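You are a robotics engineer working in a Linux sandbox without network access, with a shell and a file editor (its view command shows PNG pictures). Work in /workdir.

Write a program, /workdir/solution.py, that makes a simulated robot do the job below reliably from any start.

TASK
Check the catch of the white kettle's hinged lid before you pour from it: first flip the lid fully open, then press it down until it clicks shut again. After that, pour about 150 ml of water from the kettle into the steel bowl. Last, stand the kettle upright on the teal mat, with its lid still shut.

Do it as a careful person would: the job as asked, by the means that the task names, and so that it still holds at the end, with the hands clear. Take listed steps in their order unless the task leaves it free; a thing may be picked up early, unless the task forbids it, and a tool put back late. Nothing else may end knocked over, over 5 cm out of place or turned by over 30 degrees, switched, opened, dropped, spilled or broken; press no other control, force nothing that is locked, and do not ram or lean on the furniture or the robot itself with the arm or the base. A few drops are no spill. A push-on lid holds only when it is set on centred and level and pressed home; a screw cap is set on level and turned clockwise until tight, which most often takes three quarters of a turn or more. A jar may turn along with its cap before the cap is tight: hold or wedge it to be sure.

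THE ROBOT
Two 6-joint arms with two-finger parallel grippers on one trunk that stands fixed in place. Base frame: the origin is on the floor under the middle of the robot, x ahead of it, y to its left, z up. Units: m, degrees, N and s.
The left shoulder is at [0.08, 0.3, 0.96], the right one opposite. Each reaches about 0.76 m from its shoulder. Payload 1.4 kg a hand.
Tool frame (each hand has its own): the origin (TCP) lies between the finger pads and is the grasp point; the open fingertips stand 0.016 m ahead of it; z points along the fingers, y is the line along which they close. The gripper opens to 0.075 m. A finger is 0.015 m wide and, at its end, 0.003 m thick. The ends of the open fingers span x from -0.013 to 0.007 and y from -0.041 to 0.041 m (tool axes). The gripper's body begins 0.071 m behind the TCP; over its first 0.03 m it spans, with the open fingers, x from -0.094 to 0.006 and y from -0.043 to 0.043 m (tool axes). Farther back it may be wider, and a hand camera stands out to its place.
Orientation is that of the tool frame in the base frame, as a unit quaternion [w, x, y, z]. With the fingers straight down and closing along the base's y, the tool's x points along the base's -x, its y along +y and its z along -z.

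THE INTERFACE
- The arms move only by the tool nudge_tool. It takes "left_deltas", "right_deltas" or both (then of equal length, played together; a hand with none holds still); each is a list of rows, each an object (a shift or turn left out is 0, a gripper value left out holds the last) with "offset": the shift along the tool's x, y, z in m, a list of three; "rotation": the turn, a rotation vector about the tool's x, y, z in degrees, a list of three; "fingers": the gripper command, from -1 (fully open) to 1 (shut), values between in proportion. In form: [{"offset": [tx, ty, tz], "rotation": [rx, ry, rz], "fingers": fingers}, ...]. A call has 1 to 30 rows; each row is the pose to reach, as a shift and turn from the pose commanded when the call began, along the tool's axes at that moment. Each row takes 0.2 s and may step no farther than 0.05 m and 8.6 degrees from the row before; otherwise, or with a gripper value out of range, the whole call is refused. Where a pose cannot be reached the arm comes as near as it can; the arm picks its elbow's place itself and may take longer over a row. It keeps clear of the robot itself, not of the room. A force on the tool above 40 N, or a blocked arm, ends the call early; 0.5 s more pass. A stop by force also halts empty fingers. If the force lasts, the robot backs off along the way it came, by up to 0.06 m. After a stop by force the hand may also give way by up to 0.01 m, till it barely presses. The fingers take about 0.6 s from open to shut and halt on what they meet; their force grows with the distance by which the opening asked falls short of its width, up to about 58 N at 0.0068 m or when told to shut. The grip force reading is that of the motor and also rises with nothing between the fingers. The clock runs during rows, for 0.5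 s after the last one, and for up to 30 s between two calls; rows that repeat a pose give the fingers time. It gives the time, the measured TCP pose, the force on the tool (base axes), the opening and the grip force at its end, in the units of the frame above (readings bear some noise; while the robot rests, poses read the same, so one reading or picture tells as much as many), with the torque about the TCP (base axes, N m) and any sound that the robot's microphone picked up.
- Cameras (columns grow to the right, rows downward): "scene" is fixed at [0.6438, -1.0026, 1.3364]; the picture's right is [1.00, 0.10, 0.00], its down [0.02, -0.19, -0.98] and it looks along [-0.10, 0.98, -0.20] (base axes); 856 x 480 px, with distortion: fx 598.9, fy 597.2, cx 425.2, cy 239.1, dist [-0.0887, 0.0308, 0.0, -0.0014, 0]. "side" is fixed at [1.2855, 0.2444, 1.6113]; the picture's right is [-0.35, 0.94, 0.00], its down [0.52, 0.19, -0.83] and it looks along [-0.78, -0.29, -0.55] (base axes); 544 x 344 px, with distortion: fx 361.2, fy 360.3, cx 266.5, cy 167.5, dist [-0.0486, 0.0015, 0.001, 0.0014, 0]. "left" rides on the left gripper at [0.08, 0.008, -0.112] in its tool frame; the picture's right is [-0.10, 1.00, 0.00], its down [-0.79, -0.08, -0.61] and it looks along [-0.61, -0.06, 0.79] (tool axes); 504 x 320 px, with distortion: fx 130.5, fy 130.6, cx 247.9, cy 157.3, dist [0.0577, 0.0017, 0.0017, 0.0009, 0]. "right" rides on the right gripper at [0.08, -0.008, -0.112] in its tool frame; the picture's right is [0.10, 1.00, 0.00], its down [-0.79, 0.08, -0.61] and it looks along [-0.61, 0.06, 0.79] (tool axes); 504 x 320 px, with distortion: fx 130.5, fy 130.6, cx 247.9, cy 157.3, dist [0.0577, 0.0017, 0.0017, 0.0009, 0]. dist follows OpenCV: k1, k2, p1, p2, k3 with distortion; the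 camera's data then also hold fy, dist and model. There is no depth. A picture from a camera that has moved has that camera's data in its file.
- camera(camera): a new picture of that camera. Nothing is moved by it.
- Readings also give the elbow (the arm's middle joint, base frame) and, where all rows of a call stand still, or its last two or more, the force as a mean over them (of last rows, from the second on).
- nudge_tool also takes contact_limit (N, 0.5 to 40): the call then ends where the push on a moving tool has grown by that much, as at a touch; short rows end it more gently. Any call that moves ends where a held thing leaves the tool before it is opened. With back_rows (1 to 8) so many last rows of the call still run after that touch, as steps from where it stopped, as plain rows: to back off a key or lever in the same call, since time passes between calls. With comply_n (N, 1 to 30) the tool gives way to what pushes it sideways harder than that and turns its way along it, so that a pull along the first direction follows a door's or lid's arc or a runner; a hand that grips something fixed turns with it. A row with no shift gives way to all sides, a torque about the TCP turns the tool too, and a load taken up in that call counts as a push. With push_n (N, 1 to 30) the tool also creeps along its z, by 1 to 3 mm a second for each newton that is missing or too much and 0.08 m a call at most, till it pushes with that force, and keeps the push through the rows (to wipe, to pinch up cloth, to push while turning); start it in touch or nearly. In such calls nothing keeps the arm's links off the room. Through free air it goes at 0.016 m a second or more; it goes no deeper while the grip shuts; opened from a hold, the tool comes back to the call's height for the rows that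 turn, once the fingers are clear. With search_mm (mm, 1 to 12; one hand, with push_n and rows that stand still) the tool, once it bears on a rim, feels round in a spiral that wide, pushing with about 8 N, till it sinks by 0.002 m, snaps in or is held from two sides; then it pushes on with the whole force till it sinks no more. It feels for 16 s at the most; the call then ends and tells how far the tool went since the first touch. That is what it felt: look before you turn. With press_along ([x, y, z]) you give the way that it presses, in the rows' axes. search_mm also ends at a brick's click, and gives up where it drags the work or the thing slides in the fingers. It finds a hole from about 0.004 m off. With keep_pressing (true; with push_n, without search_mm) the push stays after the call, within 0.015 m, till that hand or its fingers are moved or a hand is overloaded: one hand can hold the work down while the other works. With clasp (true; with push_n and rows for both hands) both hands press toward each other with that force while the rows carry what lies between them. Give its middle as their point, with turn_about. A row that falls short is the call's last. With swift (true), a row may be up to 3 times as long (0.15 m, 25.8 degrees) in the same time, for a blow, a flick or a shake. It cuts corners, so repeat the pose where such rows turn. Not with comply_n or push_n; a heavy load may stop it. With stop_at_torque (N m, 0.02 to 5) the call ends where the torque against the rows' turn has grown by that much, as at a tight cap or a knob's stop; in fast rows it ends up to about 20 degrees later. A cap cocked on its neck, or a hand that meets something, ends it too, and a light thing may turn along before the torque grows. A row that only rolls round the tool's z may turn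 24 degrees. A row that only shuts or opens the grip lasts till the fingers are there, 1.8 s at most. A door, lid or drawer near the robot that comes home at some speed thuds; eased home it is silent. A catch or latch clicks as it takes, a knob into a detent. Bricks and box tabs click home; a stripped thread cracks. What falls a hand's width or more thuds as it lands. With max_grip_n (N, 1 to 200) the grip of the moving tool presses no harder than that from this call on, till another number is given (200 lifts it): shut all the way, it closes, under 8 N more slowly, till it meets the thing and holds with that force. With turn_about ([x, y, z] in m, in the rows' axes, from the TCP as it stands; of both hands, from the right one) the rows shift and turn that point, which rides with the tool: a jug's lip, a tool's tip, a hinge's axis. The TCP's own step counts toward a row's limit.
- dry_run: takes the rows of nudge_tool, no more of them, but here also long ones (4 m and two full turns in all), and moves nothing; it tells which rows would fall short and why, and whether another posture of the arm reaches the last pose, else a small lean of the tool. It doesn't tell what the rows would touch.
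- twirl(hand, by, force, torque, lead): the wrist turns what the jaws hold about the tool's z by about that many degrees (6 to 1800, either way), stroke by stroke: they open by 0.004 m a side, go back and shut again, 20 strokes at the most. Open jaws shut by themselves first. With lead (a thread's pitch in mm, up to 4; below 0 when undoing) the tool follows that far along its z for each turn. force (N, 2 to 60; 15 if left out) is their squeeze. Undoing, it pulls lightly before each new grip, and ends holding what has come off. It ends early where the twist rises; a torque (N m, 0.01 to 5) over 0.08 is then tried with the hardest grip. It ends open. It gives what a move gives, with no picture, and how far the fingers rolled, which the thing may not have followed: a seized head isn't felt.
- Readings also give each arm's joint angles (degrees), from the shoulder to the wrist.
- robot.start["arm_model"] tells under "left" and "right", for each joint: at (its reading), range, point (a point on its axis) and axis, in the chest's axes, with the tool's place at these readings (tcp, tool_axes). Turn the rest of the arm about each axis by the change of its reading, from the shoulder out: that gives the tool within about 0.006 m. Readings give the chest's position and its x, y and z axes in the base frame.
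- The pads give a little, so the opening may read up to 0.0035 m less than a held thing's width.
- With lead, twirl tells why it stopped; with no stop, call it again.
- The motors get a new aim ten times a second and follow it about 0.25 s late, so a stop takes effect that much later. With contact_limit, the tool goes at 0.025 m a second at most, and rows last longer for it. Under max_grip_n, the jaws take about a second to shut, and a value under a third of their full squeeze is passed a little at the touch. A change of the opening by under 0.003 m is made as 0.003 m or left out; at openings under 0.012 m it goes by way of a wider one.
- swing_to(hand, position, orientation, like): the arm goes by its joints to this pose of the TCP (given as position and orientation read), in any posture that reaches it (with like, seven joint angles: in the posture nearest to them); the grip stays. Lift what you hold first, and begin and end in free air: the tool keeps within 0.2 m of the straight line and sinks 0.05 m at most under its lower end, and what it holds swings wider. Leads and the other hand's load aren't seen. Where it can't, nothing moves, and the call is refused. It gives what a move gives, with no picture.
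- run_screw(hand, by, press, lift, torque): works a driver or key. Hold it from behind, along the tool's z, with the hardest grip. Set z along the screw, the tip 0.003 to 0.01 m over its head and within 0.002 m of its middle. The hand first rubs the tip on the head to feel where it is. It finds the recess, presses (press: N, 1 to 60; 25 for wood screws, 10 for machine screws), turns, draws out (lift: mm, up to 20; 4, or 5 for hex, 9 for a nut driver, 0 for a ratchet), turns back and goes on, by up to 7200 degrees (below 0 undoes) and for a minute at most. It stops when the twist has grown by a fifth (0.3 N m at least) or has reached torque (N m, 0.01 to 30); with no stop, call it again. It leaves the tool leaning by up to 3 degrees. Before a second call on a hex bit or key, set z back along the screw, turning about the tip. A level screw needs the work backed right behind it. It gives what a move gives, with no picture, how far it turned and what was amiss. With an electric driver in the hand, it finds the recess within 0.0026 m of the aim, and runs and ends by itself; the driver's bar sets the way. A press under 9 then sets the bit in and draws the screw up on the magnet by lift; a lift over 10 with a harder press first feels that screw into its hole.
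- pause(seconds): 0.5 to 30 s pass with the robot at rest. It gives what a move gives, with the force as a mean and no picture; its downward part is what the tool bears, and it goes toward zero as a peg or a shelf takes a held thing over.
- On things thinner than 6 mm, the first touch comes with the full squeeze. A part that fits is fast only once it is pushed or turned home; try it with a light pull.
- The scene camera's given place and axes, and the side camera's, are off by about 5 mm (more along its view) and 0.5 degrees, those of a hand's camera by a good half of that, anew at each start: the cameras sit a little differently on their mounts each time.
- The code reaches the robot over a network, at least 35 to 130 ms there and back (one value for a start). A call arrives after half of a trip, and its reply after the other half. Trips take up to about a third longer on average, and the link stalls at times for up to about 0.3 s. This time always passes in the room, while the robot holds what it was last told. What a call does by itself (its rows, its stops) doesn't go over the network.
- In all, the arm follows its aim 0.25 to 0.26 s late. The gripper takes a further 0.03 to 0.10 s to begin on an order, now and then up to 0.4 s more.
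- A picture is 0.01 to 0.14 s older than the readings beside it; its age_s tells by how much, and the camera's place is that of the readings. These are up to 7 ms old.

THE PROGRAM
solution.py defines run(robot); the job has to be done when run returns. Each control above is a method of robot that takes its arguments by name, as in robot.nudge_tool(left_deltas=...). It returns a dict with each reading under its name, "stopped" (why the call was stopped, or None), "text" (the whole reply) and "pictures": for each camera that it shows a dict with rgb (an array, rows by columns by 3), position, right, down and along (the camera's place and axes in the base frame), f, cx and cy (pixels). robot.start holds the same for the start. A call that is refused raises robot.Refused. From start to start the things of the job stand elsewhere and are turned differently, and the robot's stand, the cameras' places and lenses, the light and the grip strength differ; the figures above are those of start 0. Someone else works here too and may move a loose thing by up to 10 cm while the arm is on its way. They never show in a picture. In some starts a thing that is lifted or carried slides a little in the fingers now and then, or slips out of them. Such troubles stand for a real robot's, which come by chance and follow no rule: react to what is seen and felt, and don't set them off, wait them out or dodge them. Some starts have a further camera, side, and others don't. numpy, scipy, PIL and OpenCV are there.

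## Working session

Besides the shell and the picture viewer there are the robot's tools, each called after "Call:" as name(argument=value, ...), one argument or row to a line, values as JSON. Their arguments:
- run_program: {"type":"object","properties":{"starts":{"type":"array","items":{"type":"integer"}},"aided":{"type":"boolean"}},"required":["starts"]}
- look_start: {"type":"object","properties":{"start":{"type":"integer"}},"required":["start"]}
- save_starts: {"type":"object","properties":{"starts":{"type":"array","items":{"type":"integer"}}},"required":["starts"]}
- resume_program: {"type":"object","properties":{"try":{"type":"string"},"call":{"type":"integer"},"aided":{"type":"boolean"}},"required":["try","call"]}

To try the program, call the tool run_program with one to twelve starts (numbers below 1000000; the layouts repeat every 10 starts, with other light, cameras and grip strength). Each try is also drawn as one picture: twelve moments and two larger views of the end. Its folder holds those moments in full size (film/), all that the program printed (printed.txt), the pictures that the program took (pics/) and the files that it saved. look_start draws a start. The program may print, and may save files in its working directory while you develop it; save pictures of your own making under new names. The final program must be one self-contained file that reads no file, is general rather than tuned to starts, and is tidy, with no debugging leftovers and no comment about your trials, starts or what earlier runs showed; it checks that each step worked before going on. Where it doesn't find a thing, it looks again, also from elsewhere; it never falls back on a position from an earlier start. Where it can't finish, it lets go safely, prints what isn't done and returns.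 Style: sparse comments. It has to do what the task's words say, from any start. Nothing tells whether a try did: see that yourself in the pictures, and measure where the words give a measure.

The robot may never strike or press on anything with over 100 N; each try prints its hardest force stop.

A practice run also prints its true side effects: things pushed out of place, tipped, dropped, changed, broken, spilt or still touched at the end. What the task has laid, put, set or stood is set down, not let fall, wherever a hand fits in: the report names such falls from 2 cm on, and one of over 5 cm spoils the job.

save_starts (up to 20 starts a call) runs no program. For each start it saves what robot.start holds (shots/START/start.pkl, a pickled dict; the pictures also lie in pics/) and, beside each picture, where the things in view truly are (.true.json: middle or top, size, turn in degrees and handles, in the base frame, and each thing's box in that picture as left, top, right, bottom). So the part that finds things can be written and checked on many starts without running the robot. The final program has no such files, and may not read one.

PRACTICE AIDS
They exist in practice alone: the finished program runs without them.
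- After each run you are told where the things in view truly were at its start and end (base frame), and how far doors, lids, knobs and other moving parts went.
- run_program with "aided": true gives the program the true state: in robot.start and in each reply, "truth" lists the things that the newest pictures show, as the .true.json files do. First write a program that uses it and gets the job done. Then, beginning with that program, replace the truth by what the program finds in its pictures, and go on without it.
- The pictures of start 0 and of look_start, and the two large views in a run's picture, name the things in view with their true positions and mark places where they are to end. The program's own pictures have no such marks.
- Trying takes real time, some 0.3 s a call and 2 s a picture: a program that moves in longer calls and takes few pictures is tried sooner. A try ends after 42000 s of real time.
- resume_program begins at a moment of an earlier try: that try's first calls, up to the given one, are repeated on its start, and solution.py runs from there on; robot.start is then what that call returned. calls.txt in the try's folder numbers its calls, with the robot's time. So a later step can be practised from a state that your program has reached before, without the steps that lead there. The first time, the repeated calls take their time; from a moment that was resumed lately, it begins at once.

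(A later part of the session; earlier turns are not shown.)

```bash
cd /workdir; for s in 100 101 103 104 105 106 107 108 109; do echo "=== $s"; grep -E "TROUBLE in (sight|look_at|pull|lift|take_knob|check_lid|find )|Trying|WEIGH|== (check_lid|pour|hand_over)|stand |pour az|>>" runs/026_start$s/printed.txt | grep -v "heard: click'\]" | cut -c1-170 | awk 'NR<=22'; done
```

```text
=== 100
[ 122.3   256 #117] == check_lid gaps 0.0487 0.0214
[ 131.8   278 #132] pour az -90
[ 148.3   313 #153] WEIGH [11.74 12.57 11.50 12.84 11.63 12.83 11.79 12.71] 12.22
[ 157.2   332 #164] == pour gaps 0.0487 0.0214
[ 157.2   335 #166] stand right -170 -11.4
[ 175.6   372 #184] == hand_over gaps 0.0487 0.0483
[ 194.8   407 #205] stand right -170 -11.4
[ 194.8   410 #207] stand right -170 -11.4
[ 210.7   439 #222] == hand_over gaps 0.0487 0.0491
[ 233.9   483 #248] stand right -170 -11.4
[ 233.9   485 #250] stand right -170 -11.4
[ 263.8   558 #283] TROUBLE in find the kettle is not to be seen best 0.32  lid -0.0 [0.162, 0.092, 1.006] yaw -154.0 tilt 58 foot 0.77
Trying again: the kettle is not to be seen.
[ 283.7   606 #305] TROUBLE in find the kettle is not to be seen best 0.32  lid -0.0 [0.162, 0.093, 1.006] yaw -154.0 tilt 58 foot 0.77
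Not done: stand the kettle on the mat. Reason: the kettle is not to be seen.
[ 304.2   653 #327] TROUBLE in find the kettle is not to be seen best 0.34  lid -0.0 [0.162, 0.093, 1.006] yaw -154.0 tilt 58 foot 0.77
=== 101
[ 124.3   247 #121] == check_lid gaps 0.0488 0.0207
[ 133.2   270 #135] pour az -90
[ 150.8   308 #155] WEIGH [11.81 12.23 10.46 11.73 10.86 11.80 10.53 11.63] 11.17
[ 160.7   329 #167] == pour gaps 0.0488 0.0202
[ 160.7   331 #169] stand right 145 -0.5
[ 183.3   374 #190] == hand_over gaps 0.0488 0.0488
[ 210.7   426 #219] stand right 145 -0.5
[ 210.7   429 #221] stand right 145 -0.3
[ 228.0   460 #236] == hand_over gaps 0.0488 0.0483
[ 256.2   508 #270] stand left -160 12.8
[ 264.3   528 #280] stand left -105 -11.0
[ 271.6   546 #289] stand left 170 -10.9
[ 281.2   567 #301] stand left 170 -10.9
[ 308.2   632 #334] TROUBLE in lift the kettle hasn't come up best 0.77  lid -0.0 [0.696, -0.003, 1.102] yaw 171.0 tilt 3 foot 0.898
Trying again: the kettle hasn't come up.
[ 357.3   715 #387] stand left 170 -11.4
[ 375.1   756 #410] stand left 170 -11.4
[ 395.1   803 #436] stand left 170 -11.4
[ 429.7   883 #479] stand left 170 -10.7
[ 456.7   944 #511] TROUBLE in lift the kettle hasn't come up best 0.48  lid -0.0 [0.597, -0.013, 1.111] yaw 169.0 tilt 19 foot 0.873
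Trying again: the kettle hasn't come up.
[ 496.3  1008 #547] TROUBLE in sight the right hand has lost sight of the kettle best 0.36  lid -0.0 [0.685, 0.036, 1.099] yaw 165.0 tilt 0 foot 0.9
=== 103
[  73.8   154 #78] == check_lid gaps 0.0487 0.0209
[  82.1   176 #92] pour az -70
[  97.4   212 #112] WEIGH [ 9.75 10.78  9.75 10.76  9.89 10.86  9.81 10.97] 10.34
[ 106.0   231 #123] == pour gaps 0.0487 0.021
[ 106.0   234 #125] stand right -170 -11.3
[ 124.0   267 #143] == hand_over gaps 0.0487 0.049
[ 143.9   301 #166] stand right -170 -11.3
[ 143.9   303 #168] stand right -170 -11.3
[ 159.6   333 #183] == hand_over gaps 0.0487 0.0491
[ 181.0   372 #208] stand right -170 -11.3
[ 181.0   374 #210] stand right -170 -11.3
[ 197.4   404 #226] == hand_over gaps 0.0487 0.0491
[ 222.7   447 #256] stand right -170 -11.3
[ 222.7   449 #258] stand right -170 -11.3
[ 239.8   482 #275] == hand_over gaps 0.0487 0.0491
[ 261.8   519 #301] stand right -170 -11.3
[ 261.8   521 #303] stand right -170 -11.3
[ 277.3   547 #318] == hand_over gaps 0.0487 0.0491
[ 297.6   584 #342] stand right -170 -11.3
[ 297.6   586 #344] stand right -170 -11.3
[ 314.0   617 #360] == hand_over gaps 0.0487 0.0488
[ 332.6   651 #382] stand right -170 -11.3
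=== 104
[  96.7   202 #95] == check_lid gaps 0.049 0.0212
[ 105.2   225 #109] pour az -100
[ 122.5   264 #130] WEIGH [10.26 11.34 10.42 11.81 10.63 11.77 10.81 11.92] 11.23
[ 132.3   284 #142] == pour gaps 0.049 0.0212
[ 132.3   286 #144] stand right 130 14.3
[ 132.3   286 #144] stand right 130 14.3
[ 154.6   341 #174] stand right 130 14.5
=== 105
[  98.6   203 #100] == check_lid gaps 0.0487 0.021
[ 105.1   224 #111] pour az -90
[ 120.6   259 #130] WEIGH [10.21 10.81  9.68 10.83  9.84 10.90  9.81 10.77] 10.31
[ 129.0   278 #140] == pour gaps 0.0487 0.0211
[ 129.0   280 #142] stand right 130 -2.4
[ 150.9   320 #163] == hand_over gaps 0.0487 0.0491
[ 186.5   377 #206] stand left -155 4.0
=== 106
[  82.1   173 #85] == check_lid gaps 0.0488 0.0208
[  90.1   195 #99] pour az -90
[ 107.0   235 #122] WEIGH [ 9.92 10.97  9.55 10.97  9.62 10.99  9.83 11.03] 10.33
[ 117.7   259 #136] == pour gaps 0.0488 0.0208
[ 117.7   262 #138] stand right -165 -11.4
[ 136.5   299 #157] == hand_over gaps 0.0488 0.0488
[ 161.2   343 #191] stand left -140 8.8
=== 107
[  88.4   180 #94] == check_lid gaps 0.0487 0.0221
[  96.4   202 #108] pour az -90
[ 111.5   236 #129] WEIGH [10.71 12.18 10.93 12.31 11.03 12.18 11.12 12.53] 11.68
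[ 120.7   255 #141] == pour gaps 0.0487 0.0216
[ 120.7   257 #143] stand right -165 -11.4
[ 141.7   296 #164] == hand_over gaps 0.0487 0.0484
[ 162.4   335 #187] stand right -165 -11.2
[ 162.4   337 #189] stand right -165 -11.2
[ 179.1   368 #205] == hand_over gaps 0.0487 0.049
[ 201.4   408 #230] stand right -165 -11.3
[ 201.4   410 #232] stand right -165 -11.3
[ 217.1   438 #247] == hand_over gaps 0.0487 0.049
[ 239.8   476 #274] stand right -165 -11.2
[ 239.8   478 #276] stand right -165 -11.2
[ 255.7   505 #291] == hand_over gaps 0.0487 0.049
[ 274.7   538 #313] stand right -165 -11.2
[ 274.7   540 #315] stand right -165 -11.2
[ 290.5   569 #330] == hand_over gaps 0.0487 0.049
[ 310.5   605 #353] stand right -165 -11.2
[ 310.5   606 #355] stand right -165 -11.2
[ 326.0   635 #370] == hand_over gaps 0.0487 0.0493
[ 349.3   677 #402] stand left -145 18.9
=== 108
[  85.6   166 #88] == check_lid gaps 0.0487 0.0214
[  94.1   189 #102] pour az -70
[ 111.1   228 #124] WEIGH [10.48 11.33 10.26 11.24 10.47 11.15 10.37 11.10] 10.77
[ 121.6   252 #137] == pour gaps 0.0487 0.0217
[ 121.6   255 #139] stand right -160 -11.4
[ 140.5   292 #157] == hand_over gaps 0.0487 0.0484
[ 165.2   336 #184] stand right -160 -11.3
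[ 165.2   339 #186] stand right -160 -11.3
[ 181.8   370 #201] == hand_over gaps 0.0487 0.049
[ 206.2   414 #228] stand right -160 -11.3
[ 206.2   416 #230] stand right -160 -11.3
[ 223.6   448 #246] == hand_over gaps 0.0487 0.0493
[ 242.7   481 #268] stand right -160 -11.4
[ 242.7   483 #270] stand right -160 -11.4
[ 259.3   514 #286] == hand_over gaps 0.0487 0.0484
[ 288.8   560 #323] stand left -135 16.5
[ 311.3   611 #353] stand left -135 16.6
=== 109
[  88.2   188 #97] == check_lid gaps 0.0486 0.0213
[  95.7   208 #110] pour az -60
[ 110.0   241 #129] WEIGH [ 9.71 10.01  9.61 10.21  9.41 10.43  9.66 10.38] 9.95
[ 117.8   257 #139] == pour gaps 0.0486 0.0213
[ 117.8   259 #141] stand right -160 -11.4
[ 135.9   292 #159] == hand_over gaps 0.0486 0.0483
[ 158.3   333 #186] stand left -150 19.2
```

```bash
cd /workdir; grep -n "" runs/026_start101/printed.txt | awk -F: '$1>0' | grep -A48 "228.0" | cut -c1-230 | tail -42; grep -h -E "gap|slid|slip" runs/026_start109/printed.txt | head -0; grep -B3 -A3 "0.0368" runs/026_start109/printed.txt | cut -c1-200; sed -n 178,188p runs/026_start109/calls.txt | cut -c1-200
```

```text
135:[ 251.8   497 #264]      go l F -7.8 at [0.3179 0.1712 0.9875] err [1. 1. 1.] lag [-0.1  1.8  2.4 10.1  1.7  4.2] 0.0209
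136:[ 254.4   503 #267]      go l F -10.4 at [0.3285 0.1705 1.0575] err [12.  0. 21.] lag [0.2 1.6 2.6 8.9 2.1 3.9] 0.0414
137:[ 256.2   507 #269]      go l F -6.3 at [0.3159 0.1707 1.0350] err [-1.  1. -1.] lag [0.1 1.3 2.2 8.7 1.9 4.1] 0.0214
138:[ 256.2   508 #270]   grip l 0.68 0.0214 held [0.121 0.005 0.116] [-0.12  0.99 -0.04] com [0.0279 0.1147 0.0101] K [0.420 0.246 0.928] up [ 0.07 -0.25  0.97] W 6.69  lid -0.0 [0.428, 0.202, 1.111] yaw -161.0 tilt 15 foot 0.895
139:[ 256.2   508 #270] == lift gaps 0.0214 0.0483
140:[ 256.2   508 #270] stand left -160 12.8
141:[ 264.3   528 #280] find mat [ 0.801 -0.030  0.900] [0.88 0.97] [[0.799, -0.035, 0.903]]
142:[ 264.3   528 #280] stand left -105 -11.0
143:[ 271.6   546 #289] find mat [ 0.862 -0.056  0.900] [0.96 0.98] [[0.859, -0.062, 0.903]]
144:[ 271.6   546 #289] stand left 170 -10.9
145:[ 281.2   567 #301] find mat [ 0.894 -0.083  0.900] [0.96 0.97] [[0.891, -0.088, 0.903]]
146:[ 281.2   567 #301] stand left 170 -10.9
147:[ 282.6   571 #304] find mat [ 0.894 -0.083  0.900] [0.96 0.96] [[0.891, -0.088, 0.903]]
148:[ 284.1   574 #306]   grip l 0.73 0.0212 held [0.123 0.006 0.116] [ 0.07  1.00 -0.02] com [ 0.0294  0.1160 -0.0135] K [ 0.750 -0.003  0.920] up [-0.02 -0.02  1.00] W 6.69  lid -0.0 [0.744, 0.0, 1.103] yaw 179.0 tilt 4 foot 0.8
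149:[ 289.5   585 #312]      go l F -6.7 at [ 0.5905 -0.0071  1.0118] err [-182.   60.  -35.] lag [ -0.7  -4.1  13.8 -10.7   2.6   5.0] 0.0212
150:[ 292.1   590 #315]      go l F -4.7 at [ 0.5886 -0.0056  1.0119] err [-183.   61.  -10.] lag [-0.9 -5.8 10.5 -7.3  2.0  3.5] 0.0212
151:[ 293.1   592 #316]      go l F 0.0 at [ 0.5886 -0.0044  1.0113] err [-183.   63.  -11.] lag [ -1.0  -8.3  10.3 -13.1   1.2   1.9] 0.0212
152:[ 293.1   592 #316] == set_down gaps 0.0212 0.0483
153:[ 300.0   615 #326] find kettle [ 0.666 -0.053  0.900] [0.45]  lid -0.0 [0.695, -0.004, 1.105] yaw 169.0 tilt 7 foot 0.891
154:[ 300.0   615 #326]    yaw 170
155:[ 300.0   615 #326] find mat [ 0.894 -0.083  0.900] [0.96 0.94] [[0.891, -0.088, 0.903]]
156:[ 304.7   624 #329]      go l F -5.0 at [ 0.5914 -0.0032  1.0149] err [3. 1. 3.] lag [-0.1  3.1 -0.2  5.7  1.3  3.9] 0.0212
157:[ 307.3   630 #332]      go l F -6.7 at [ 0.5871 -0.0016  1.0221] err [ -2.   3. -39.] lag [-0.0  4.2  6.5  4.1  3.8  5.6] 0.0212
158:[ 308.2   631 #333]      go l F -5.0 at [ 0.5845 -0.0011  1.0233] err [ -4.   3. -38.] lag [0.0 1.6 9.0 1.4 4.0 5.3] 0.0212
159:[ 308.2   632 #334]   grip l 0.77 0.0212 held [0.123 0.005 0.116] [ 0.09  1.00 -0.02] com [ 0.0295  0.1159 -0.0147] K [ 0.717 -0.001  0.919] up [-0.09 -0.04  1.00] W 5.0  lid -0.0 [0.696, -0.003, 1.102] yaw 171.0 tilt 3 foot 0
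160:[ 308.2   632 #334] TROUBLE in lift the kettle hasn't come up best 0.77  lid -0.0 [0.696, -0.003, 1.102] yaw 171.0 tilt 3 foot 0.898
161:[ 308.2   632 #334] TROUBLE in stand_on_mat the kettle hasn't come up best 0.77  lid -0.0 [0.696, -0.003, 1.102] yaw 171.0 tilt 3 foot 0.898
162:[ 308.2   632 #334] TROUBLE in stand_on_mat the kettle hasn't come up best 0.77  lid -0.0 [0.696, -0.003, 1.102] yaw 171.0 tilt 3 foot 0.898
163:Trying again: the kettle hasn't come up.
164:[ 308.2   632 #334] == come_back gaps 0.0212 0.0483
165:[ 310.7   638 #337]   grip l 0.74 0.0209 held [0.123 0.005 0.118] [ 0.07  1.00 -0.02] com [ 0.0310  0.1163 -0.0124] K [0.668 0.027 0.921] up [ 0.03 -0.01  1.00] W 5.0  lid -0.0 [0.67, 0.027, 1.105] yaw 179.0 tilt 6 foot 0.898
166:[ 312.6   641 #339]      go l F -5.0 at [0.5469 0.0099 1.0343] err [ 3. -1. -8.] lag [0.1 3.5 1.1 6.5 0.1 1.5] 0.0207
167:[ 313.9   644 #340]      go l F -3.5 at [0.5441 0.0118 1.0263] err [0. 1. 9.] lag [-0.1  1.0  0.8  3.8 -0.4  1.1] 0.0207
168:[ 314.9   646 #341]      go l F 0.0 at [0.5429 0.0107 1.0228] err [-1. -0.  5.] lag [ 0.0 -0.5  0.1 -0.6 -0.6 -1.6] 0.0207
169:[ 314.9   646 #341] == set_down gaps 0.0207 0.0483
170:[ 314.9   646 #341] == put_aside gaps 0.0207 0.0483
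171:[ 315.8   648 #342]      go l F 0.0 at [0.5420 0.0108 1.0228] err [-1.  0.  0.] lag [-0.0 -0.1  0.0  0.4 -0.3 -0.6] 0.0207
172:[ 319.1   653 #344] == withdraw gaps 0.0488 0.0483
173:[ 322.9   658 #345] == withdraw gaps 0.0488 0.0483
174:[ 324.4   661 #348] find bowl [ 0.499 -0.230  0.900] [0.79 0.67] [[0.498, -0.234, 0.962]]
175:[ 324.4   662 #348] find kettle [0.663 0.037 0.900] [0.41 0.59]  lid -0.0 [0.657, 0.031, 1.099] yaw 178.0 tilt 0 foot 0.9
176:[ 324.4   662 #348]    yaw 180
[ 150.2   316 #175]   grip l 0.73 0.0208 held [0.123 0.012 0.090] [ 0.01  0.96 -0.27] com [ 0.0032  0.1154 -0.0096] K [0.490 0.177 0.913] up [-0.04  0.04  1.00] W 9.8  lid -0.0 [0.492, 0.183, 1.099] y
[ 150.2   316 #175] == take_handle gaps 0.0208 0.0483
[ 152.7   321 #178]      go l F -7.4 at [0.3745 0.1324 1.0031] err [2. 1. 2.] lag [-0.1  2.0  2.1  9.1  1.7  3.4] 0.0208
[ 155.2   326 #181]      go l F -9.8 at [0.3814 0.1316 1.0567] err [ 8. -0.  6.] lag [-0.0  3.2  3.0  9.3  2.5  3.9] 0.0368
[ 156.7   329 #183]      go l F -7.1 at [0.3683 0.1327 1.0420] err [-5.  1. -9.] lag [ 0.0  2.4  2.7 11.2  2.3  4.9] 0.0208
[ 158.3   332 #185]      go l F -9.3 at [0.3714 0.1327 1.0453] err [-2.  1. -5.] lag [-0.1  3.1  3.3 12.6  2.7  6.1] 0.0208
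[ 158.3   333 #186]   grip l 0.73 0.0208 held [0.121 0.011 0.109] [-0.01  0.99 -0.14] com [ 0.0231  0.1150 -0.0050] K [0.478 0.187 0.934] up [ 0.06 -0.08  1.00] W 10.28  lid -0.0 [0.497, 0.171, 1.114]
178 152.7 s swing_to
179 153.5 s swing_to
180 154.3 s swing_to
181 155.2 s swing_to
182 155.9 s swing_to
183 156.7 s swing_to
184 157.6 s swing_to
185 158.3 s swing_to
186 158.4 s camera
187 159.6 s swing_to
188 160.5 s swing_to
```

View /workdir/runs/026_start101/film.png

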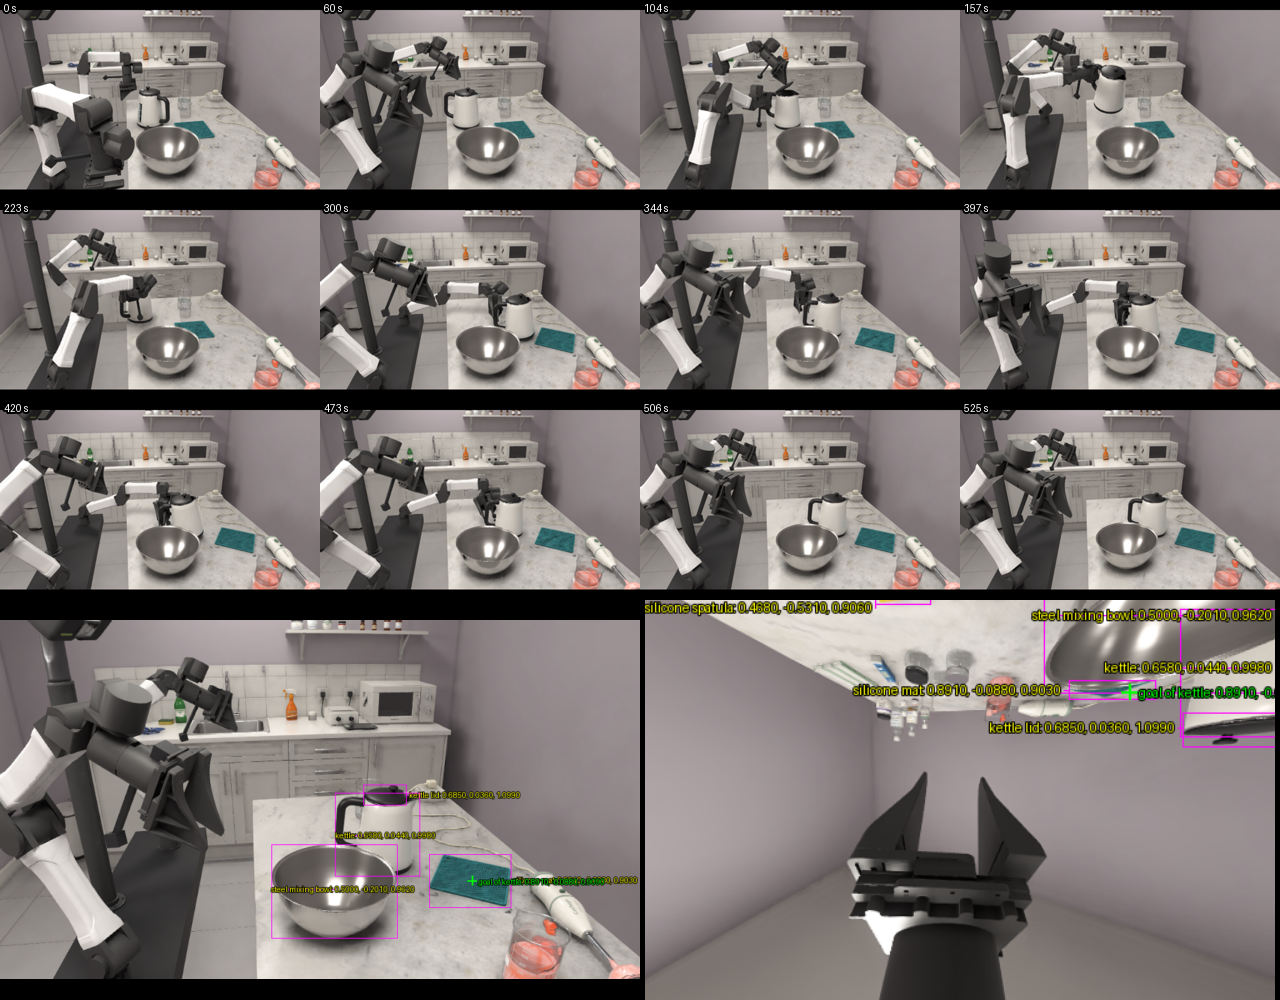

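```bash
cd /workdir; for s in 100 103 104 105 106 107 108 109; do echo "=== $s"; grep -E "  grip |== (lift|take_handle|pour)" runs/026_start$s/printed.txt | awk 'NR<=17' | sed -E 's/ com \[[^]]*\]//; s/lid -0.0 \[[^]]*\]//; s/gaps.*//' | grep -v "==" | cut -c1-175; done; grep -h "go [lr] F" runs/026_*/printed.txt | awk '$NF>0.026' | cut -c1-150 | grep -v "F 0.0" | head
```

```text
=== 100
[  81.7   151 #70]   grip r 0.65 0.0214 held [ 0.126 -0.011  0.089] [ 0.02 -0.96 -0.29] K [0.451 0.081 0.901] up [-0.05  0.10  0.99] W 10   yaw 151.0 tilt 0 foot 0.9
[ 128.2   268 #125]   grip r 0.6 0.0214 held [ 0.126 -0.009  0.088] [ 0.03 -0.95 -0.32] K [0.453 0.073 0.930] up [-0.03  0.11  0.99] W 10.44   yaw 150.0 tilt 3 foot 0.922
[ 131.8   278 #132]   grip r 0.63 0.0214 held [ 0.124 -0.009  0.089] [ 0.02 -0.95 -0.31] K [0.404 0.072 1.052] up [-0.00  0.04  1.00] W 10.44   yaw 152.0 tilt 4 foot 1.043
[ 140.0   298 #144]   grip r 0.7 0.0214 held [ 0.125 -0.008  0.089] [ 0.06 -0.95 -0.30] K [ 0.488 -0.007  1.099] up [ 0.03 -0.69  0.72] W 10.44   yaw 93.0 tilt 51 foot 1.05
[ 148.3   314 #154]   grip r 0.68 0.0214 held [ 0.126 -0.006  0.089] [ 0.06 -0.95 -0.30] K [ 0.494 -0.008  1.044] up [ 0.02 -0.68  0.73] W 10.44   yaw 95.0 tilt 50 foot 0.994
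[ 161.2   344 #171]   grip r 0.64 0.0214 held [ 0.125 -0.005  0.089] [ 0.06 -0.95 -0.30] K [0.425 0.101 0.955] up [ 0.00 -0.01  1.00] W 10.44   yaw -177.0 tilt 4 foot 0.946
[ 188.8   394 #197]   grip r 0.66 0.0211 held [ 0.125 -0.013  0.088] [ 0.02 -0.97 -0.25] K [0.422 0.096 0.897] up [-0.06  0.04  1.00] W 10.44   yaw -176.0 tilt 0 foot 0.9
[ 194.8   407 #205]   grip r 0.6 0.0213 held [ 0.125 -0.011  0.088] [ 0.04 -0.96 -0.27] K [0.422 0.094 0.936] up [-0.04  0.03  1.00] W 10.11   yaw -176.0 tilt 2 foot 0.93
[ 196.3   413 #209]   grip r 0.62 0.0213 held [ 0.125 -0.010  0.089] [ 0.05 -0.96 -0.27] K [0.401 0.079 0.946] up [-0.00  0.02  1.00] W 10.11   yaw -178.0 tilt 4 foot 0.938
[ 227.9   471 #240]   grip r 0.64 0.0209 held [ 0.125 -0.011  0.091] [ 0.03 -0.96 -0.27] K [0.394 0.077 0.897] up [-0.06  0.03  1.00] W 10.11   yaw -178.0 tilt 0 foot 0.9
[ 233.9   483 #248]   grip r 0.6 0.0209 held [ 0.124 -0.009  0.092] [ 0.04 -0.96 -0.27] K [0.391 0.072 0.930] up [-0.03  0.05  1.00] W 10.12   yaw -178.0 tilt 3 foot 0.922
=== 103
[  26.9    45 #23]   grip r 0.73 0.021 held [ 0.126 -0.012  0.092] [ 0.00 -0.96 -0.29] K [0.454 0.177 0.925] up [-0.05 -0.08  1.00] W 10   yaw 160.0 tilt 0 foot 0.9
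[  79.5   167 #86]   grip r 0.71 0.021 held [ 0.126 -0.011  0.092] [-0.00 -0.96 -0.27] K [0.466 0.168 0.955] up [-0.03 -0.04  1.00] W 9.68   yaw 159.0 tilt 3 foot 0.918
[  82.1   176 #92]   grip r 0.7 0.021 held [ 0.126 -0.011  0.092] [-0.00 -0.96 -0.28] K [0.422 0.124 1.047] up [0.02 0.02 1.00] W 9.68   yaw 159.0 tilt 8 foot 1.006
[  89.3   196 #103]   grip r 0.62 0.021 held [ 0.127 -0.010  0.093] [ 0.00 -0.96 -0.27] K [0.498 0.009 1.101] up [ 0.26 -0.66  0.71] W 9.68   yaw 105.0 tilt 45 foot 1.023
[  97.4   213 #113]   grip r 0.65 0.021 held [ 0.128 -0.008  0.092] [ 0.02 -0.97 -0.25] K [0.498 0.009 1.045] up [ 0.28 -0.65  0.71] W 9.68   yaw 104.0 tilt 44 foot 0.964
[ 109.9   243 #130]   grip r 0.71 0.021 held [ 0.128 -0.005  0.091] [ 0.05 -0.97 -0.24] K [0.448 0.150 0.955] up [-0.00  0.01  1.00] W 9.68   yaw -171.0 tilt 4 foot 0.919
[ 138.0   288 #158]   grip r 0.65 0.0211 held [ 0.128 -0.013  0.092] [ 0.01 -0.95 -0.30] K [0.449 0.172 0.925] up [-0.04 -0.10  0.99] W 9.68   yaw -174.0 tilt 0 foot 0.9
[ 143.9   301 #166]   grip r 0.63 0.0211 held [ 0.128 -0.013  0.093] [ 0.01 -0.95 -0.31] K [0.449 0.169 0.952] up [-0.01 -0.08  1.00] W 9.1   yaw -175.0 tilt 4 foot 0.915
[ 145.3   307 #170]   grip r 0.65 0.0211 held [ 0.128 -0.012  0.093] [ 0.03 -0.96 -0.29] K [0.446 0.147 0.937] up [-0.00  0.03  1.00] W 9.1   yaw -173.0 tilt 8 foot 0.896
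[ 175.2   358 #200]   grip r 0.59 0.021 held [ 0.128 -0.014  0.092] [ 0.01 -0.96 -0.29] K [0.444 0.159 0.923] up [-0.03 -0.08  1.00] W 9.1   yaw 176.0 tilt 0 foot 0.9
[ 181.0   372 #208]   grip r 0.61 0.0211 held [ 0.129 -0.014  0.092] [ 0.00 -0.95 -0.31] K [0.442 0.155 0.942] up [ 0.01 -0.05  1.00] W 9.52   yaw 176.0 tilt 5 foot 0.905
=== 104
[  53.8    96 #46]   grip r 0.71 0.0212 held [ 0.124 -0.014  0.092] [ 0.01 -0.97 -0.26] K [0.439 0.045 0.896] up [ 0.05 -0.01  1.00] W 10   yaw 153.0 tilt 0 foot 0.9
[ 102.5   216 #103]   grip r 0.7 0.0212 held [ 0.124 -0.014  0.091] [ 0.01 -0.97 -0.26] K [0.436 0.042 0.928] up [ 0.08 -0.00  1.00] W 10.06   yaw 154.0 tilt 3 foot 0.921
[ 105.2   225 #109]   grip r 0.77 0.0212 held [ 0.124 -0.013  0.091] [ 0.02 -0.97 -0.26] K [0.402 0.019 1.051] up [0.02 0.02 1.00] W 10.06   yaw 155.0 tilt 3 foot 1.042
[ 113.5   250 #121]   grip r 0.72 0.0212 held [ 0.126 -0.011  0.090] [ 0.03 -0.97 -0.25] K [ 0.538 -0.109  1.101] up [-0.10 -0.70  0.71] W 10.06   yaw 83.0 tilt 42 foot 1.045
[ 122.5   265 #131]   grip r 0.74 0.0212 held [ 0.126 -0.010  0.090] [ 0.05 -0.97 -0.25] K [ 0.540 -0.110  1.046] up [-0.10 -0.69  0.72] W 10.06   yaw 82.0 tilt 41 foot 0.991
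[ 141.0   307 #156]   grip r 0.65 0.0212 held [ 0.127 -0.008  0.090] [ 0.06 -0.97 -0.25] K [ 0.686 -0.055  0.963] up [0.01 0.00 1.00] W 10.06   yaw 134.0 tilt 3 foot 0.955
[ 154.6   341 #174]   grip r 0.62 0.0212 held [ 0.126 -0.007  0.091] [ 0.08 -0.97 -0.23] K [ 0.673 -0.058  0.932] up [0.10 0.01 0.99] W 10.79   yaw 134.0 tilt 4 foot 0.924
[ 156.8   348 #179]   grip r 0.65 0.0212 held [ 0.127 -0.006  0.091] [ 0.09 -0.97 -0.24] K [ 0.705 -0.059  0.972] up [-0.02 -0.01  1.00] W 10.79   yaw 136.0 tilt 4 foot 0.96
=== 105
[  48.8    88 #45]   grip r 0.67 0.0211 held [ 0.126 -0.011  0.092] [ 0.04 -0.97 -0.26] K [0.411 0.112 0.907] up [ 0.07 -0.15  0.99] W 10   yaw 131.0 tilt 0 foot 0.9
[ 103.0   215 #106]   grip r 0.63 0.0211 held [ 0.126 -0.009  0.092] [ 0.04 -0.96 -0.27] K [0.419 0.108 0.936] up [ 0.08 -0.15  0.99] W 10.06   yaw 130.0 tilt 3 foot 0.919
[ 105.1   224 #111]   grip r 0.59 0.0211 held [ 0.126 -0.008  0.092] [ 0.05 -0.96 -0.28] K [0.405 0.065 1.048] up [0.02 0.02 1.00] W 10.06   yaw 133.0 tilt 11 foot 1.009
[ 111.9   241 #121]   grip r 0.71 0.0211 held [ 0.125 -0.007  0.091] [ 0.05 -0.96 -0.27] K [0.452 0.035 1.108] up [ 0.01 -0.72  0.69] W 10.06   yaw 96.0 tilt 36 foot 1.039
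[ 120.6   260 #131]   grip r 0.7 0.0211 held [ 0.126 -0.006  0.092] [ 0.06 -0.96 -0.27] K [0.450 0.035 1.049] up [ 0.03 -0.70  0.71] W 10.06   yaw 95.0 tilt 34 foot 0.981
[ 136.0   295 #150]   grip r 0.66 0.0211 held [ 0.126 -0.005  0.092] [ 0.07 -0.96 -0.28] K [0.414 0.091 0.959] up [-0.00 -0.02  1.00] W 10.06   yaw -174.0 tilt 5 foot 0.932
[ 180.2   364 #198]   grip l 0.64 0.0209 held [0.125 0.013 0.092] [ 0.02  0.96 -0.27] K [0.433 0.080 0.920] up [-0.10  0.02  0.99] W 10.06   yaw -178.0 tilt 0 foot 0.9
[ 186.5   377 #206]   grip l 0.62 0.0209 held [0.125 0.013 0.092] [ 0.01  0.96 -0.27] K [0.432 0.085 0.957] up [-0.08  0.01  1.00] W 9.12   yaw -177.0 tilt 3 foot 0.928
[ 195.9   400 #218]   grip l 0.65 0.0209 held [0.125 0.011 0.092] [ 0.01  0.97 -0.26] K [ 0.710 -0.018  0.950] up [ 0.04 -0.02  1.00] W 9.12   yaw -154.0 tilt 8 foot 0.902
=== 106
[  49.0    93 #44]   grip r 0.72 0.0208 held [ 0.124 -0.012  0.093] [ 0.02 -0.96 -0.28] K [0.489 0.208 0.914] up [-0.05 -0.05  1.00] W 10   yaw 171.0 tilt 0 foot 0.9
[  87.6   186 #93]   grip r 0.72 0.0208 held [ 0.125 -0.011  0.093] [ 0.03 -0.96 -0.26] K [0.490 0.204 0.940] up [-0.03 -0.01  1.00] W 9.47   yaw 171.0 tilt 3 foot 0.911
[  90.1   195 #99]   grip r 0.72 0.0208 held [ 0.124 -0.011  0.091] [ 0.02 -0.96 -0.27] K [0.465 0.174 1.041] up [0.03 0.03 1.00] W 9.47   yaw 172.0 tilt 7 foot 1.008
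[  99.3   218 #113]   grip r 0.73 0.0208 held [ 0.126 -0.010  0.093] [ 0.04 -0.97 -0.26] K [ 0.473 -0.002  1.095] up [ 0.04 -0.71  0.71] W 9.47   yaw 90.0 tilt 44 foot 1.028
[ 107.0   236 #123]   grip r 0.72 0.0208 held [ 0.126 -0.009  0.093] [ 0.04 -0.96 -0.26] K [ 0.476 -0.003  1.042] up [ 0.03 -0.69  0.72] W 9.47   yaw 90.0 tilt 43 foot 0.975
[ 122.1   272 #144]   grip r 0.69 0.0208 held [ 0.126 -0.008  0.092] [ 0.05 -0.96 -0.27] K [0.448 0.241 0.946] up [0.00 0.00 1.00] W 9.47   yaw -153.0 tilt 5 foot 0.917
[ 156.4   331 #184]   grip l 0.69 0.0213 held [0.125 0.012 0.090] [ 0.01  0.96 -0.27] K [0.450 0.240 0.903] up [-0.01  0.02  1.00] W 9.47   yaw -155.0 tilt 0 foot 0.9
[ 161.2   343 #191]   grip l 0.75 0.0213 held [0.125 0.012 0.090] [ 0.01  0.96 -0.28] K [0.445 0.238 0.939] up [0.03 0.03 1.00] W 9.86   yaw -155.0 tilt 3 foot 0.926
[ 169.6   363 #203]   grip l 0.72 0.0215 held [0.125 0.011 0.089] [ 0.01  0.96 -0.28] K [0.754 0.147 0.960] up [ 0.00 -0.00  1.00] W 9.86   yaw -140.0 tilt 3 foot 0.946
=== 107
[  51.7    84 #49]   grip r 0.72 0.0221 held [ 0.126 -0.010  0.086] [ 0.02 -0.96 -0.27] K [0.430 0.187 0.929] up [-0.09 -0.03  1.00] W 10   yaw 160.0 tilt 0 foot 0.9
[  93.8   193 #102]   grip r 0.73 0.0221 held [ 0.126 -0.009  0.086] [ 0.02 -0.96 -0.28] K [0.434 0.183 0.955] up [-0.07  0.00  1.00] W 10.12   yaw 160.0 tilt 3 foot 0.914
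[  96.4   202 #108]   grip r 0.73 0.0221 held [ 0.126 -0.008  0.086] [ 0.03 -0.96 -0.28] K [0.398 0.149 1.047] up [0.01 0.03 1.00] W 10.12   yaw 160.0 tilt 7 foot 1.001
[ 103.9   221 #120]   grip r 0.75 0.0221 held [ 0.127 -0.006  0.085] [ 0.05 -0.96 -0.28] K [0.452 0.019 1.099] up [ 0.02 -0.69  0.72] W 10.12   yaw 89.0 tilt 45 foot 1.023
[ 111.5   237 #130]   grip r 0.69 0.0216 held [ 0.127 -0.005  0.088] [ 0.05 -0.95 -0.29] K [0.455 0.023 1.041] up [ 0.01 -0.69  0.73] W 10.12   yaw 91.0 tilt 44 foot 0.965
[ 126.8   270 #151]   grip r 0.72 0.0216 held [ 0.125 -0.005  0.089] [ 0.05 -0.96 -0.29] K [0.424 0.260 0.956] up [-0.04 -0.00  1.00] W 10.12   yaw -148.0 tilt 6 foot 0.916
[ 156.8   322 #179]   grip r 0.72 0.0213 held [ 0.125 -0.013  0.090] [ 0.03 -0.96 -0.27] K [0.433 0.273 0.926] up [-0.09 -0.07  0.99] W 10.12   yaw -146.0 tilt 0 foot 0.9
[ 162.4   335 #187]   grip r 0.7 0.0213 held [ 0.124 -0.012  0.111] [ 0.03 -0.99 -0.14] K [0.443 0.261 0.956] up [-0.17  0.04  0.98] W 8.58   yaw -145.0 tilt 8 foot 0.914
[ 164.8   342 #192]   grip r 0.73 0.0213 held [ 0.124 -0.012  0.111] [ 0.03 -0.99 -0.15] K [0.433 0.262 0.939] up [-0.03  0.01  1.00] W 8.58   yaw -149.0 tilt 6 foot 0.897
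[ 196.6   397 #223]   grip r 0.71 0.021 held [ 0.125 -0.014  0.091] [ 0.03 -0.96 -0.26] K [0.432 0.272 0.926] up [-0.09 -0.07  0.99] W 8.58   yaw -148.0 tilt 0 foot 0.9
[ 201.4   408 #230]   grip r 0.73 0.021 held [ 0.125 -0.014  0.091] [ 0.03 -0.96 -0.26] K [0.433 0.265 0.960] up [-0.07 -0.03  1.00] W 9.19   yaw -149.0 tilt 3 foot 0.923
=== 108
[  49.0    83 #45]   grip r 0.62 0.0214 held [ 0.130 -0.012  0.090] [ 0.06 -0.96 -0.28] K [0.438 0.253 0.919] up [-0.03 -0.06  1.00] W 10   yaw -172.0 tilt 0 foot 0.9
[  91.4   181 #96]   grip r 0.65 0.0217 held [ 0.130 -0.011  0.090] [ 0.06 -0.96 -0.28] K [0.439 0.252 0.945] up [ 0.00 -0.02  1.00] W 9.98   yaw -173.0 tilt 3 foot 0.912
[  94.1   189 #102]   grip r 0.68 0.0217 held [ 0.130 -0.010  0.089] [ 0.08 -0.95 -0.29] K [0.416 0.224 1.045] up [0.01 0.01 1.00] W 9.98   yaw -173.0 tilt 6 foot 1.009
[ 102.9   212 #115]   grip r 0.56 0.0217 held [ 0.131 -0.009  0.088] [ 0.08 -0.95 -0.30] K [0.473 0.070 1.100] up [ 0.25 -0.65  0.72] W 9.98   yaw 111.0 tilt 43 foot 1.028
[ 111.1   229 #125]   grip r 0.59 0.0217 held [ 0.131 -0.007  0.092] [ 0.11 -0.98 -0.16] K [0.460 0.064 1.043] up [ 0.38 -0.58  0.72] W 9.98   yaw 110.0 tilt 43 foot 0.968
[ 125.5   264 #144]   grip r 0.69 0.0217 held [ 0.129 -0.007  0.090] [ 0.09 -0.97 -0.24] K [0.408 0.262 0.949] up [ 0.04 -0.06  1.00] W 9.98   yaw -147.0 tilt 5 foot 0.917
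[ 160.1   324 #177]   grip r 0.67 0.0208 held [ 0.129 -0.013  0.092] [ 0.05 -0.97 -0.25] K [0.421 0.261 0.918] up [-0.02 -0.05  1.00] W 9.98   yaw -148.0 tilt 0 foot 0.9
[ 165.2   336 #184]   grip r 0.7 0.0211 held [ 0.129 -0.012  0.092] [ 0.06 -0.97 -0.26] K [0.422 0.261 0.963] up [-0.01 -0.04  1.00] W 9.43   yaw -149.0 tilt 2 foot 0.936
[ 166.5   342 #188]   grip r 0.72 0.0211 held [ 0.129 -0.012  0.092] [ 0.06 -0.97 -0.25] K [0.414 0.258 0.950] up [0.00 0.01 1.00] W 9.43   yaw -149.0 tilt 4 foot 0.919
[ 201.2   402 #221]   grip r 0.66 0.0211 held [ 0.129 -0.013  0.093] [ 0.03 -0.95 -0.30] K [0.421 0.274 0.918] up [-0.02 -0.09  1.00] W 9.43   yaw -148.0 tilt 0 foot 0.9
[ 206.2   414 #228]   grip r 0.71 0.0214 held [ 0.130 -0.014  0.094] [ 0.03 -0.95 -0.31] K [0.423 0.273 0.957] up [-0.01 -0.09  1.00] W 9.38   yaw -149.0 tilt 2 foot 0.93
=== 109
[  47.3    85 #48]   grip r 0.7 0.0213 held [ 0.123 -0.011  0.089] [ 0.04 -0.96 -0.26] K [0.459 0.207 0.933] up [-0.04 -0.12  0.99] W 10   yaw 166.0 tilt 0 foot 0.9
[  93.8   201 #105]   grip r 0.74 0.0213 held [ 0.122 -0.010  0.089] [ 0.06 -0.96 -0.26] K [0.464 0.200 0.959] up [-0.02 -0.08  1.00] W 9.8   yaw 166.0 tilt 3 foot 0.911
[  95.7   208 #110]   grip r 0.77 0.0213 held [ 0.122 -0.009  0.089] [ 0.07 -0.97 -0.24] K [0.452 0.160 1.045] up [0.02 0.04 1.00] W 9.8   yaw 167.0 tilt 9 foot 0.99
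[ 102.0   225 #120]   grip r 0.61 0.0213 held [ 0.125 -0.008  0.089] [ 0.08 -0.97 -0.23] K [0.525 0.041 1.104] up [ 0.37 -0.61  0.71] W 9.8   yaw 116.0 tilt 44 foot 1.012
[ 110.0   241 #130]   grip r 0.63 0.0213 held [ 0.125 -0.006  0.089] [ 0.10 -0.97 -0.24] K [0.525 0.044 1.046] up [ 0.37 -0.60  0.71] W 9.8   yaw 116.0 tilt 44 foot 0.951
[ 121.5   267 #146]   grip r 0.7 0.0213 held [ 0.124 -0.005  0.088] [ 0.09 -0.96 -0.25] K [0.477 0.189 0.951] up [-0.00 -0.01  1.00] W 9.8   yaw -163.0 tilt 5 foot 0.905
[ 150.2   316 #175]   grip l 0.73 0.0208 held [0.123 0.012 0.090] [ 0.01  0.96 -0.27] K [0.490 0.177 0.913] up [-0.04  0.04  1.00] W 9.8   yaw -161.0 tilt 0 foot 0.9
[ 158.3   333 #186]   grip l 0.73 0.0208 held [0.121 0.011 0.109] [-0.01  0.99 -0.14] K [0.478 0.187 0.934] up [ 0.06 -0.08  1.00] W 10.28   yaw -163.0 tilt 9 foot 0.901
[ 165.2   350 #196]   grip l 0.69 0.0208 held [0.121 0.011 0.108] [-0.02  0.99 -0.14] K [0.702 0.174 0.968] up [-0.02 -0.00  1.00] W 10.28   yaw -150.0 tilt 2 foot 0.942
[ 254.4   503 #267]      go l F -10.4 at [0.3285 0.1705 1.0575] err [12.  0. 21.] lag [0.2 1.6 2.6 8.9 2.1 3.9] 0.0414
[ 155.2   326 #181]      go l F -9.8 at [0.3814 0.1316 1.0567] err [ 8. -0.  6.] lag [-0.0  3.2  3.0  9.3  2.5  3.9] 0.0368
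```

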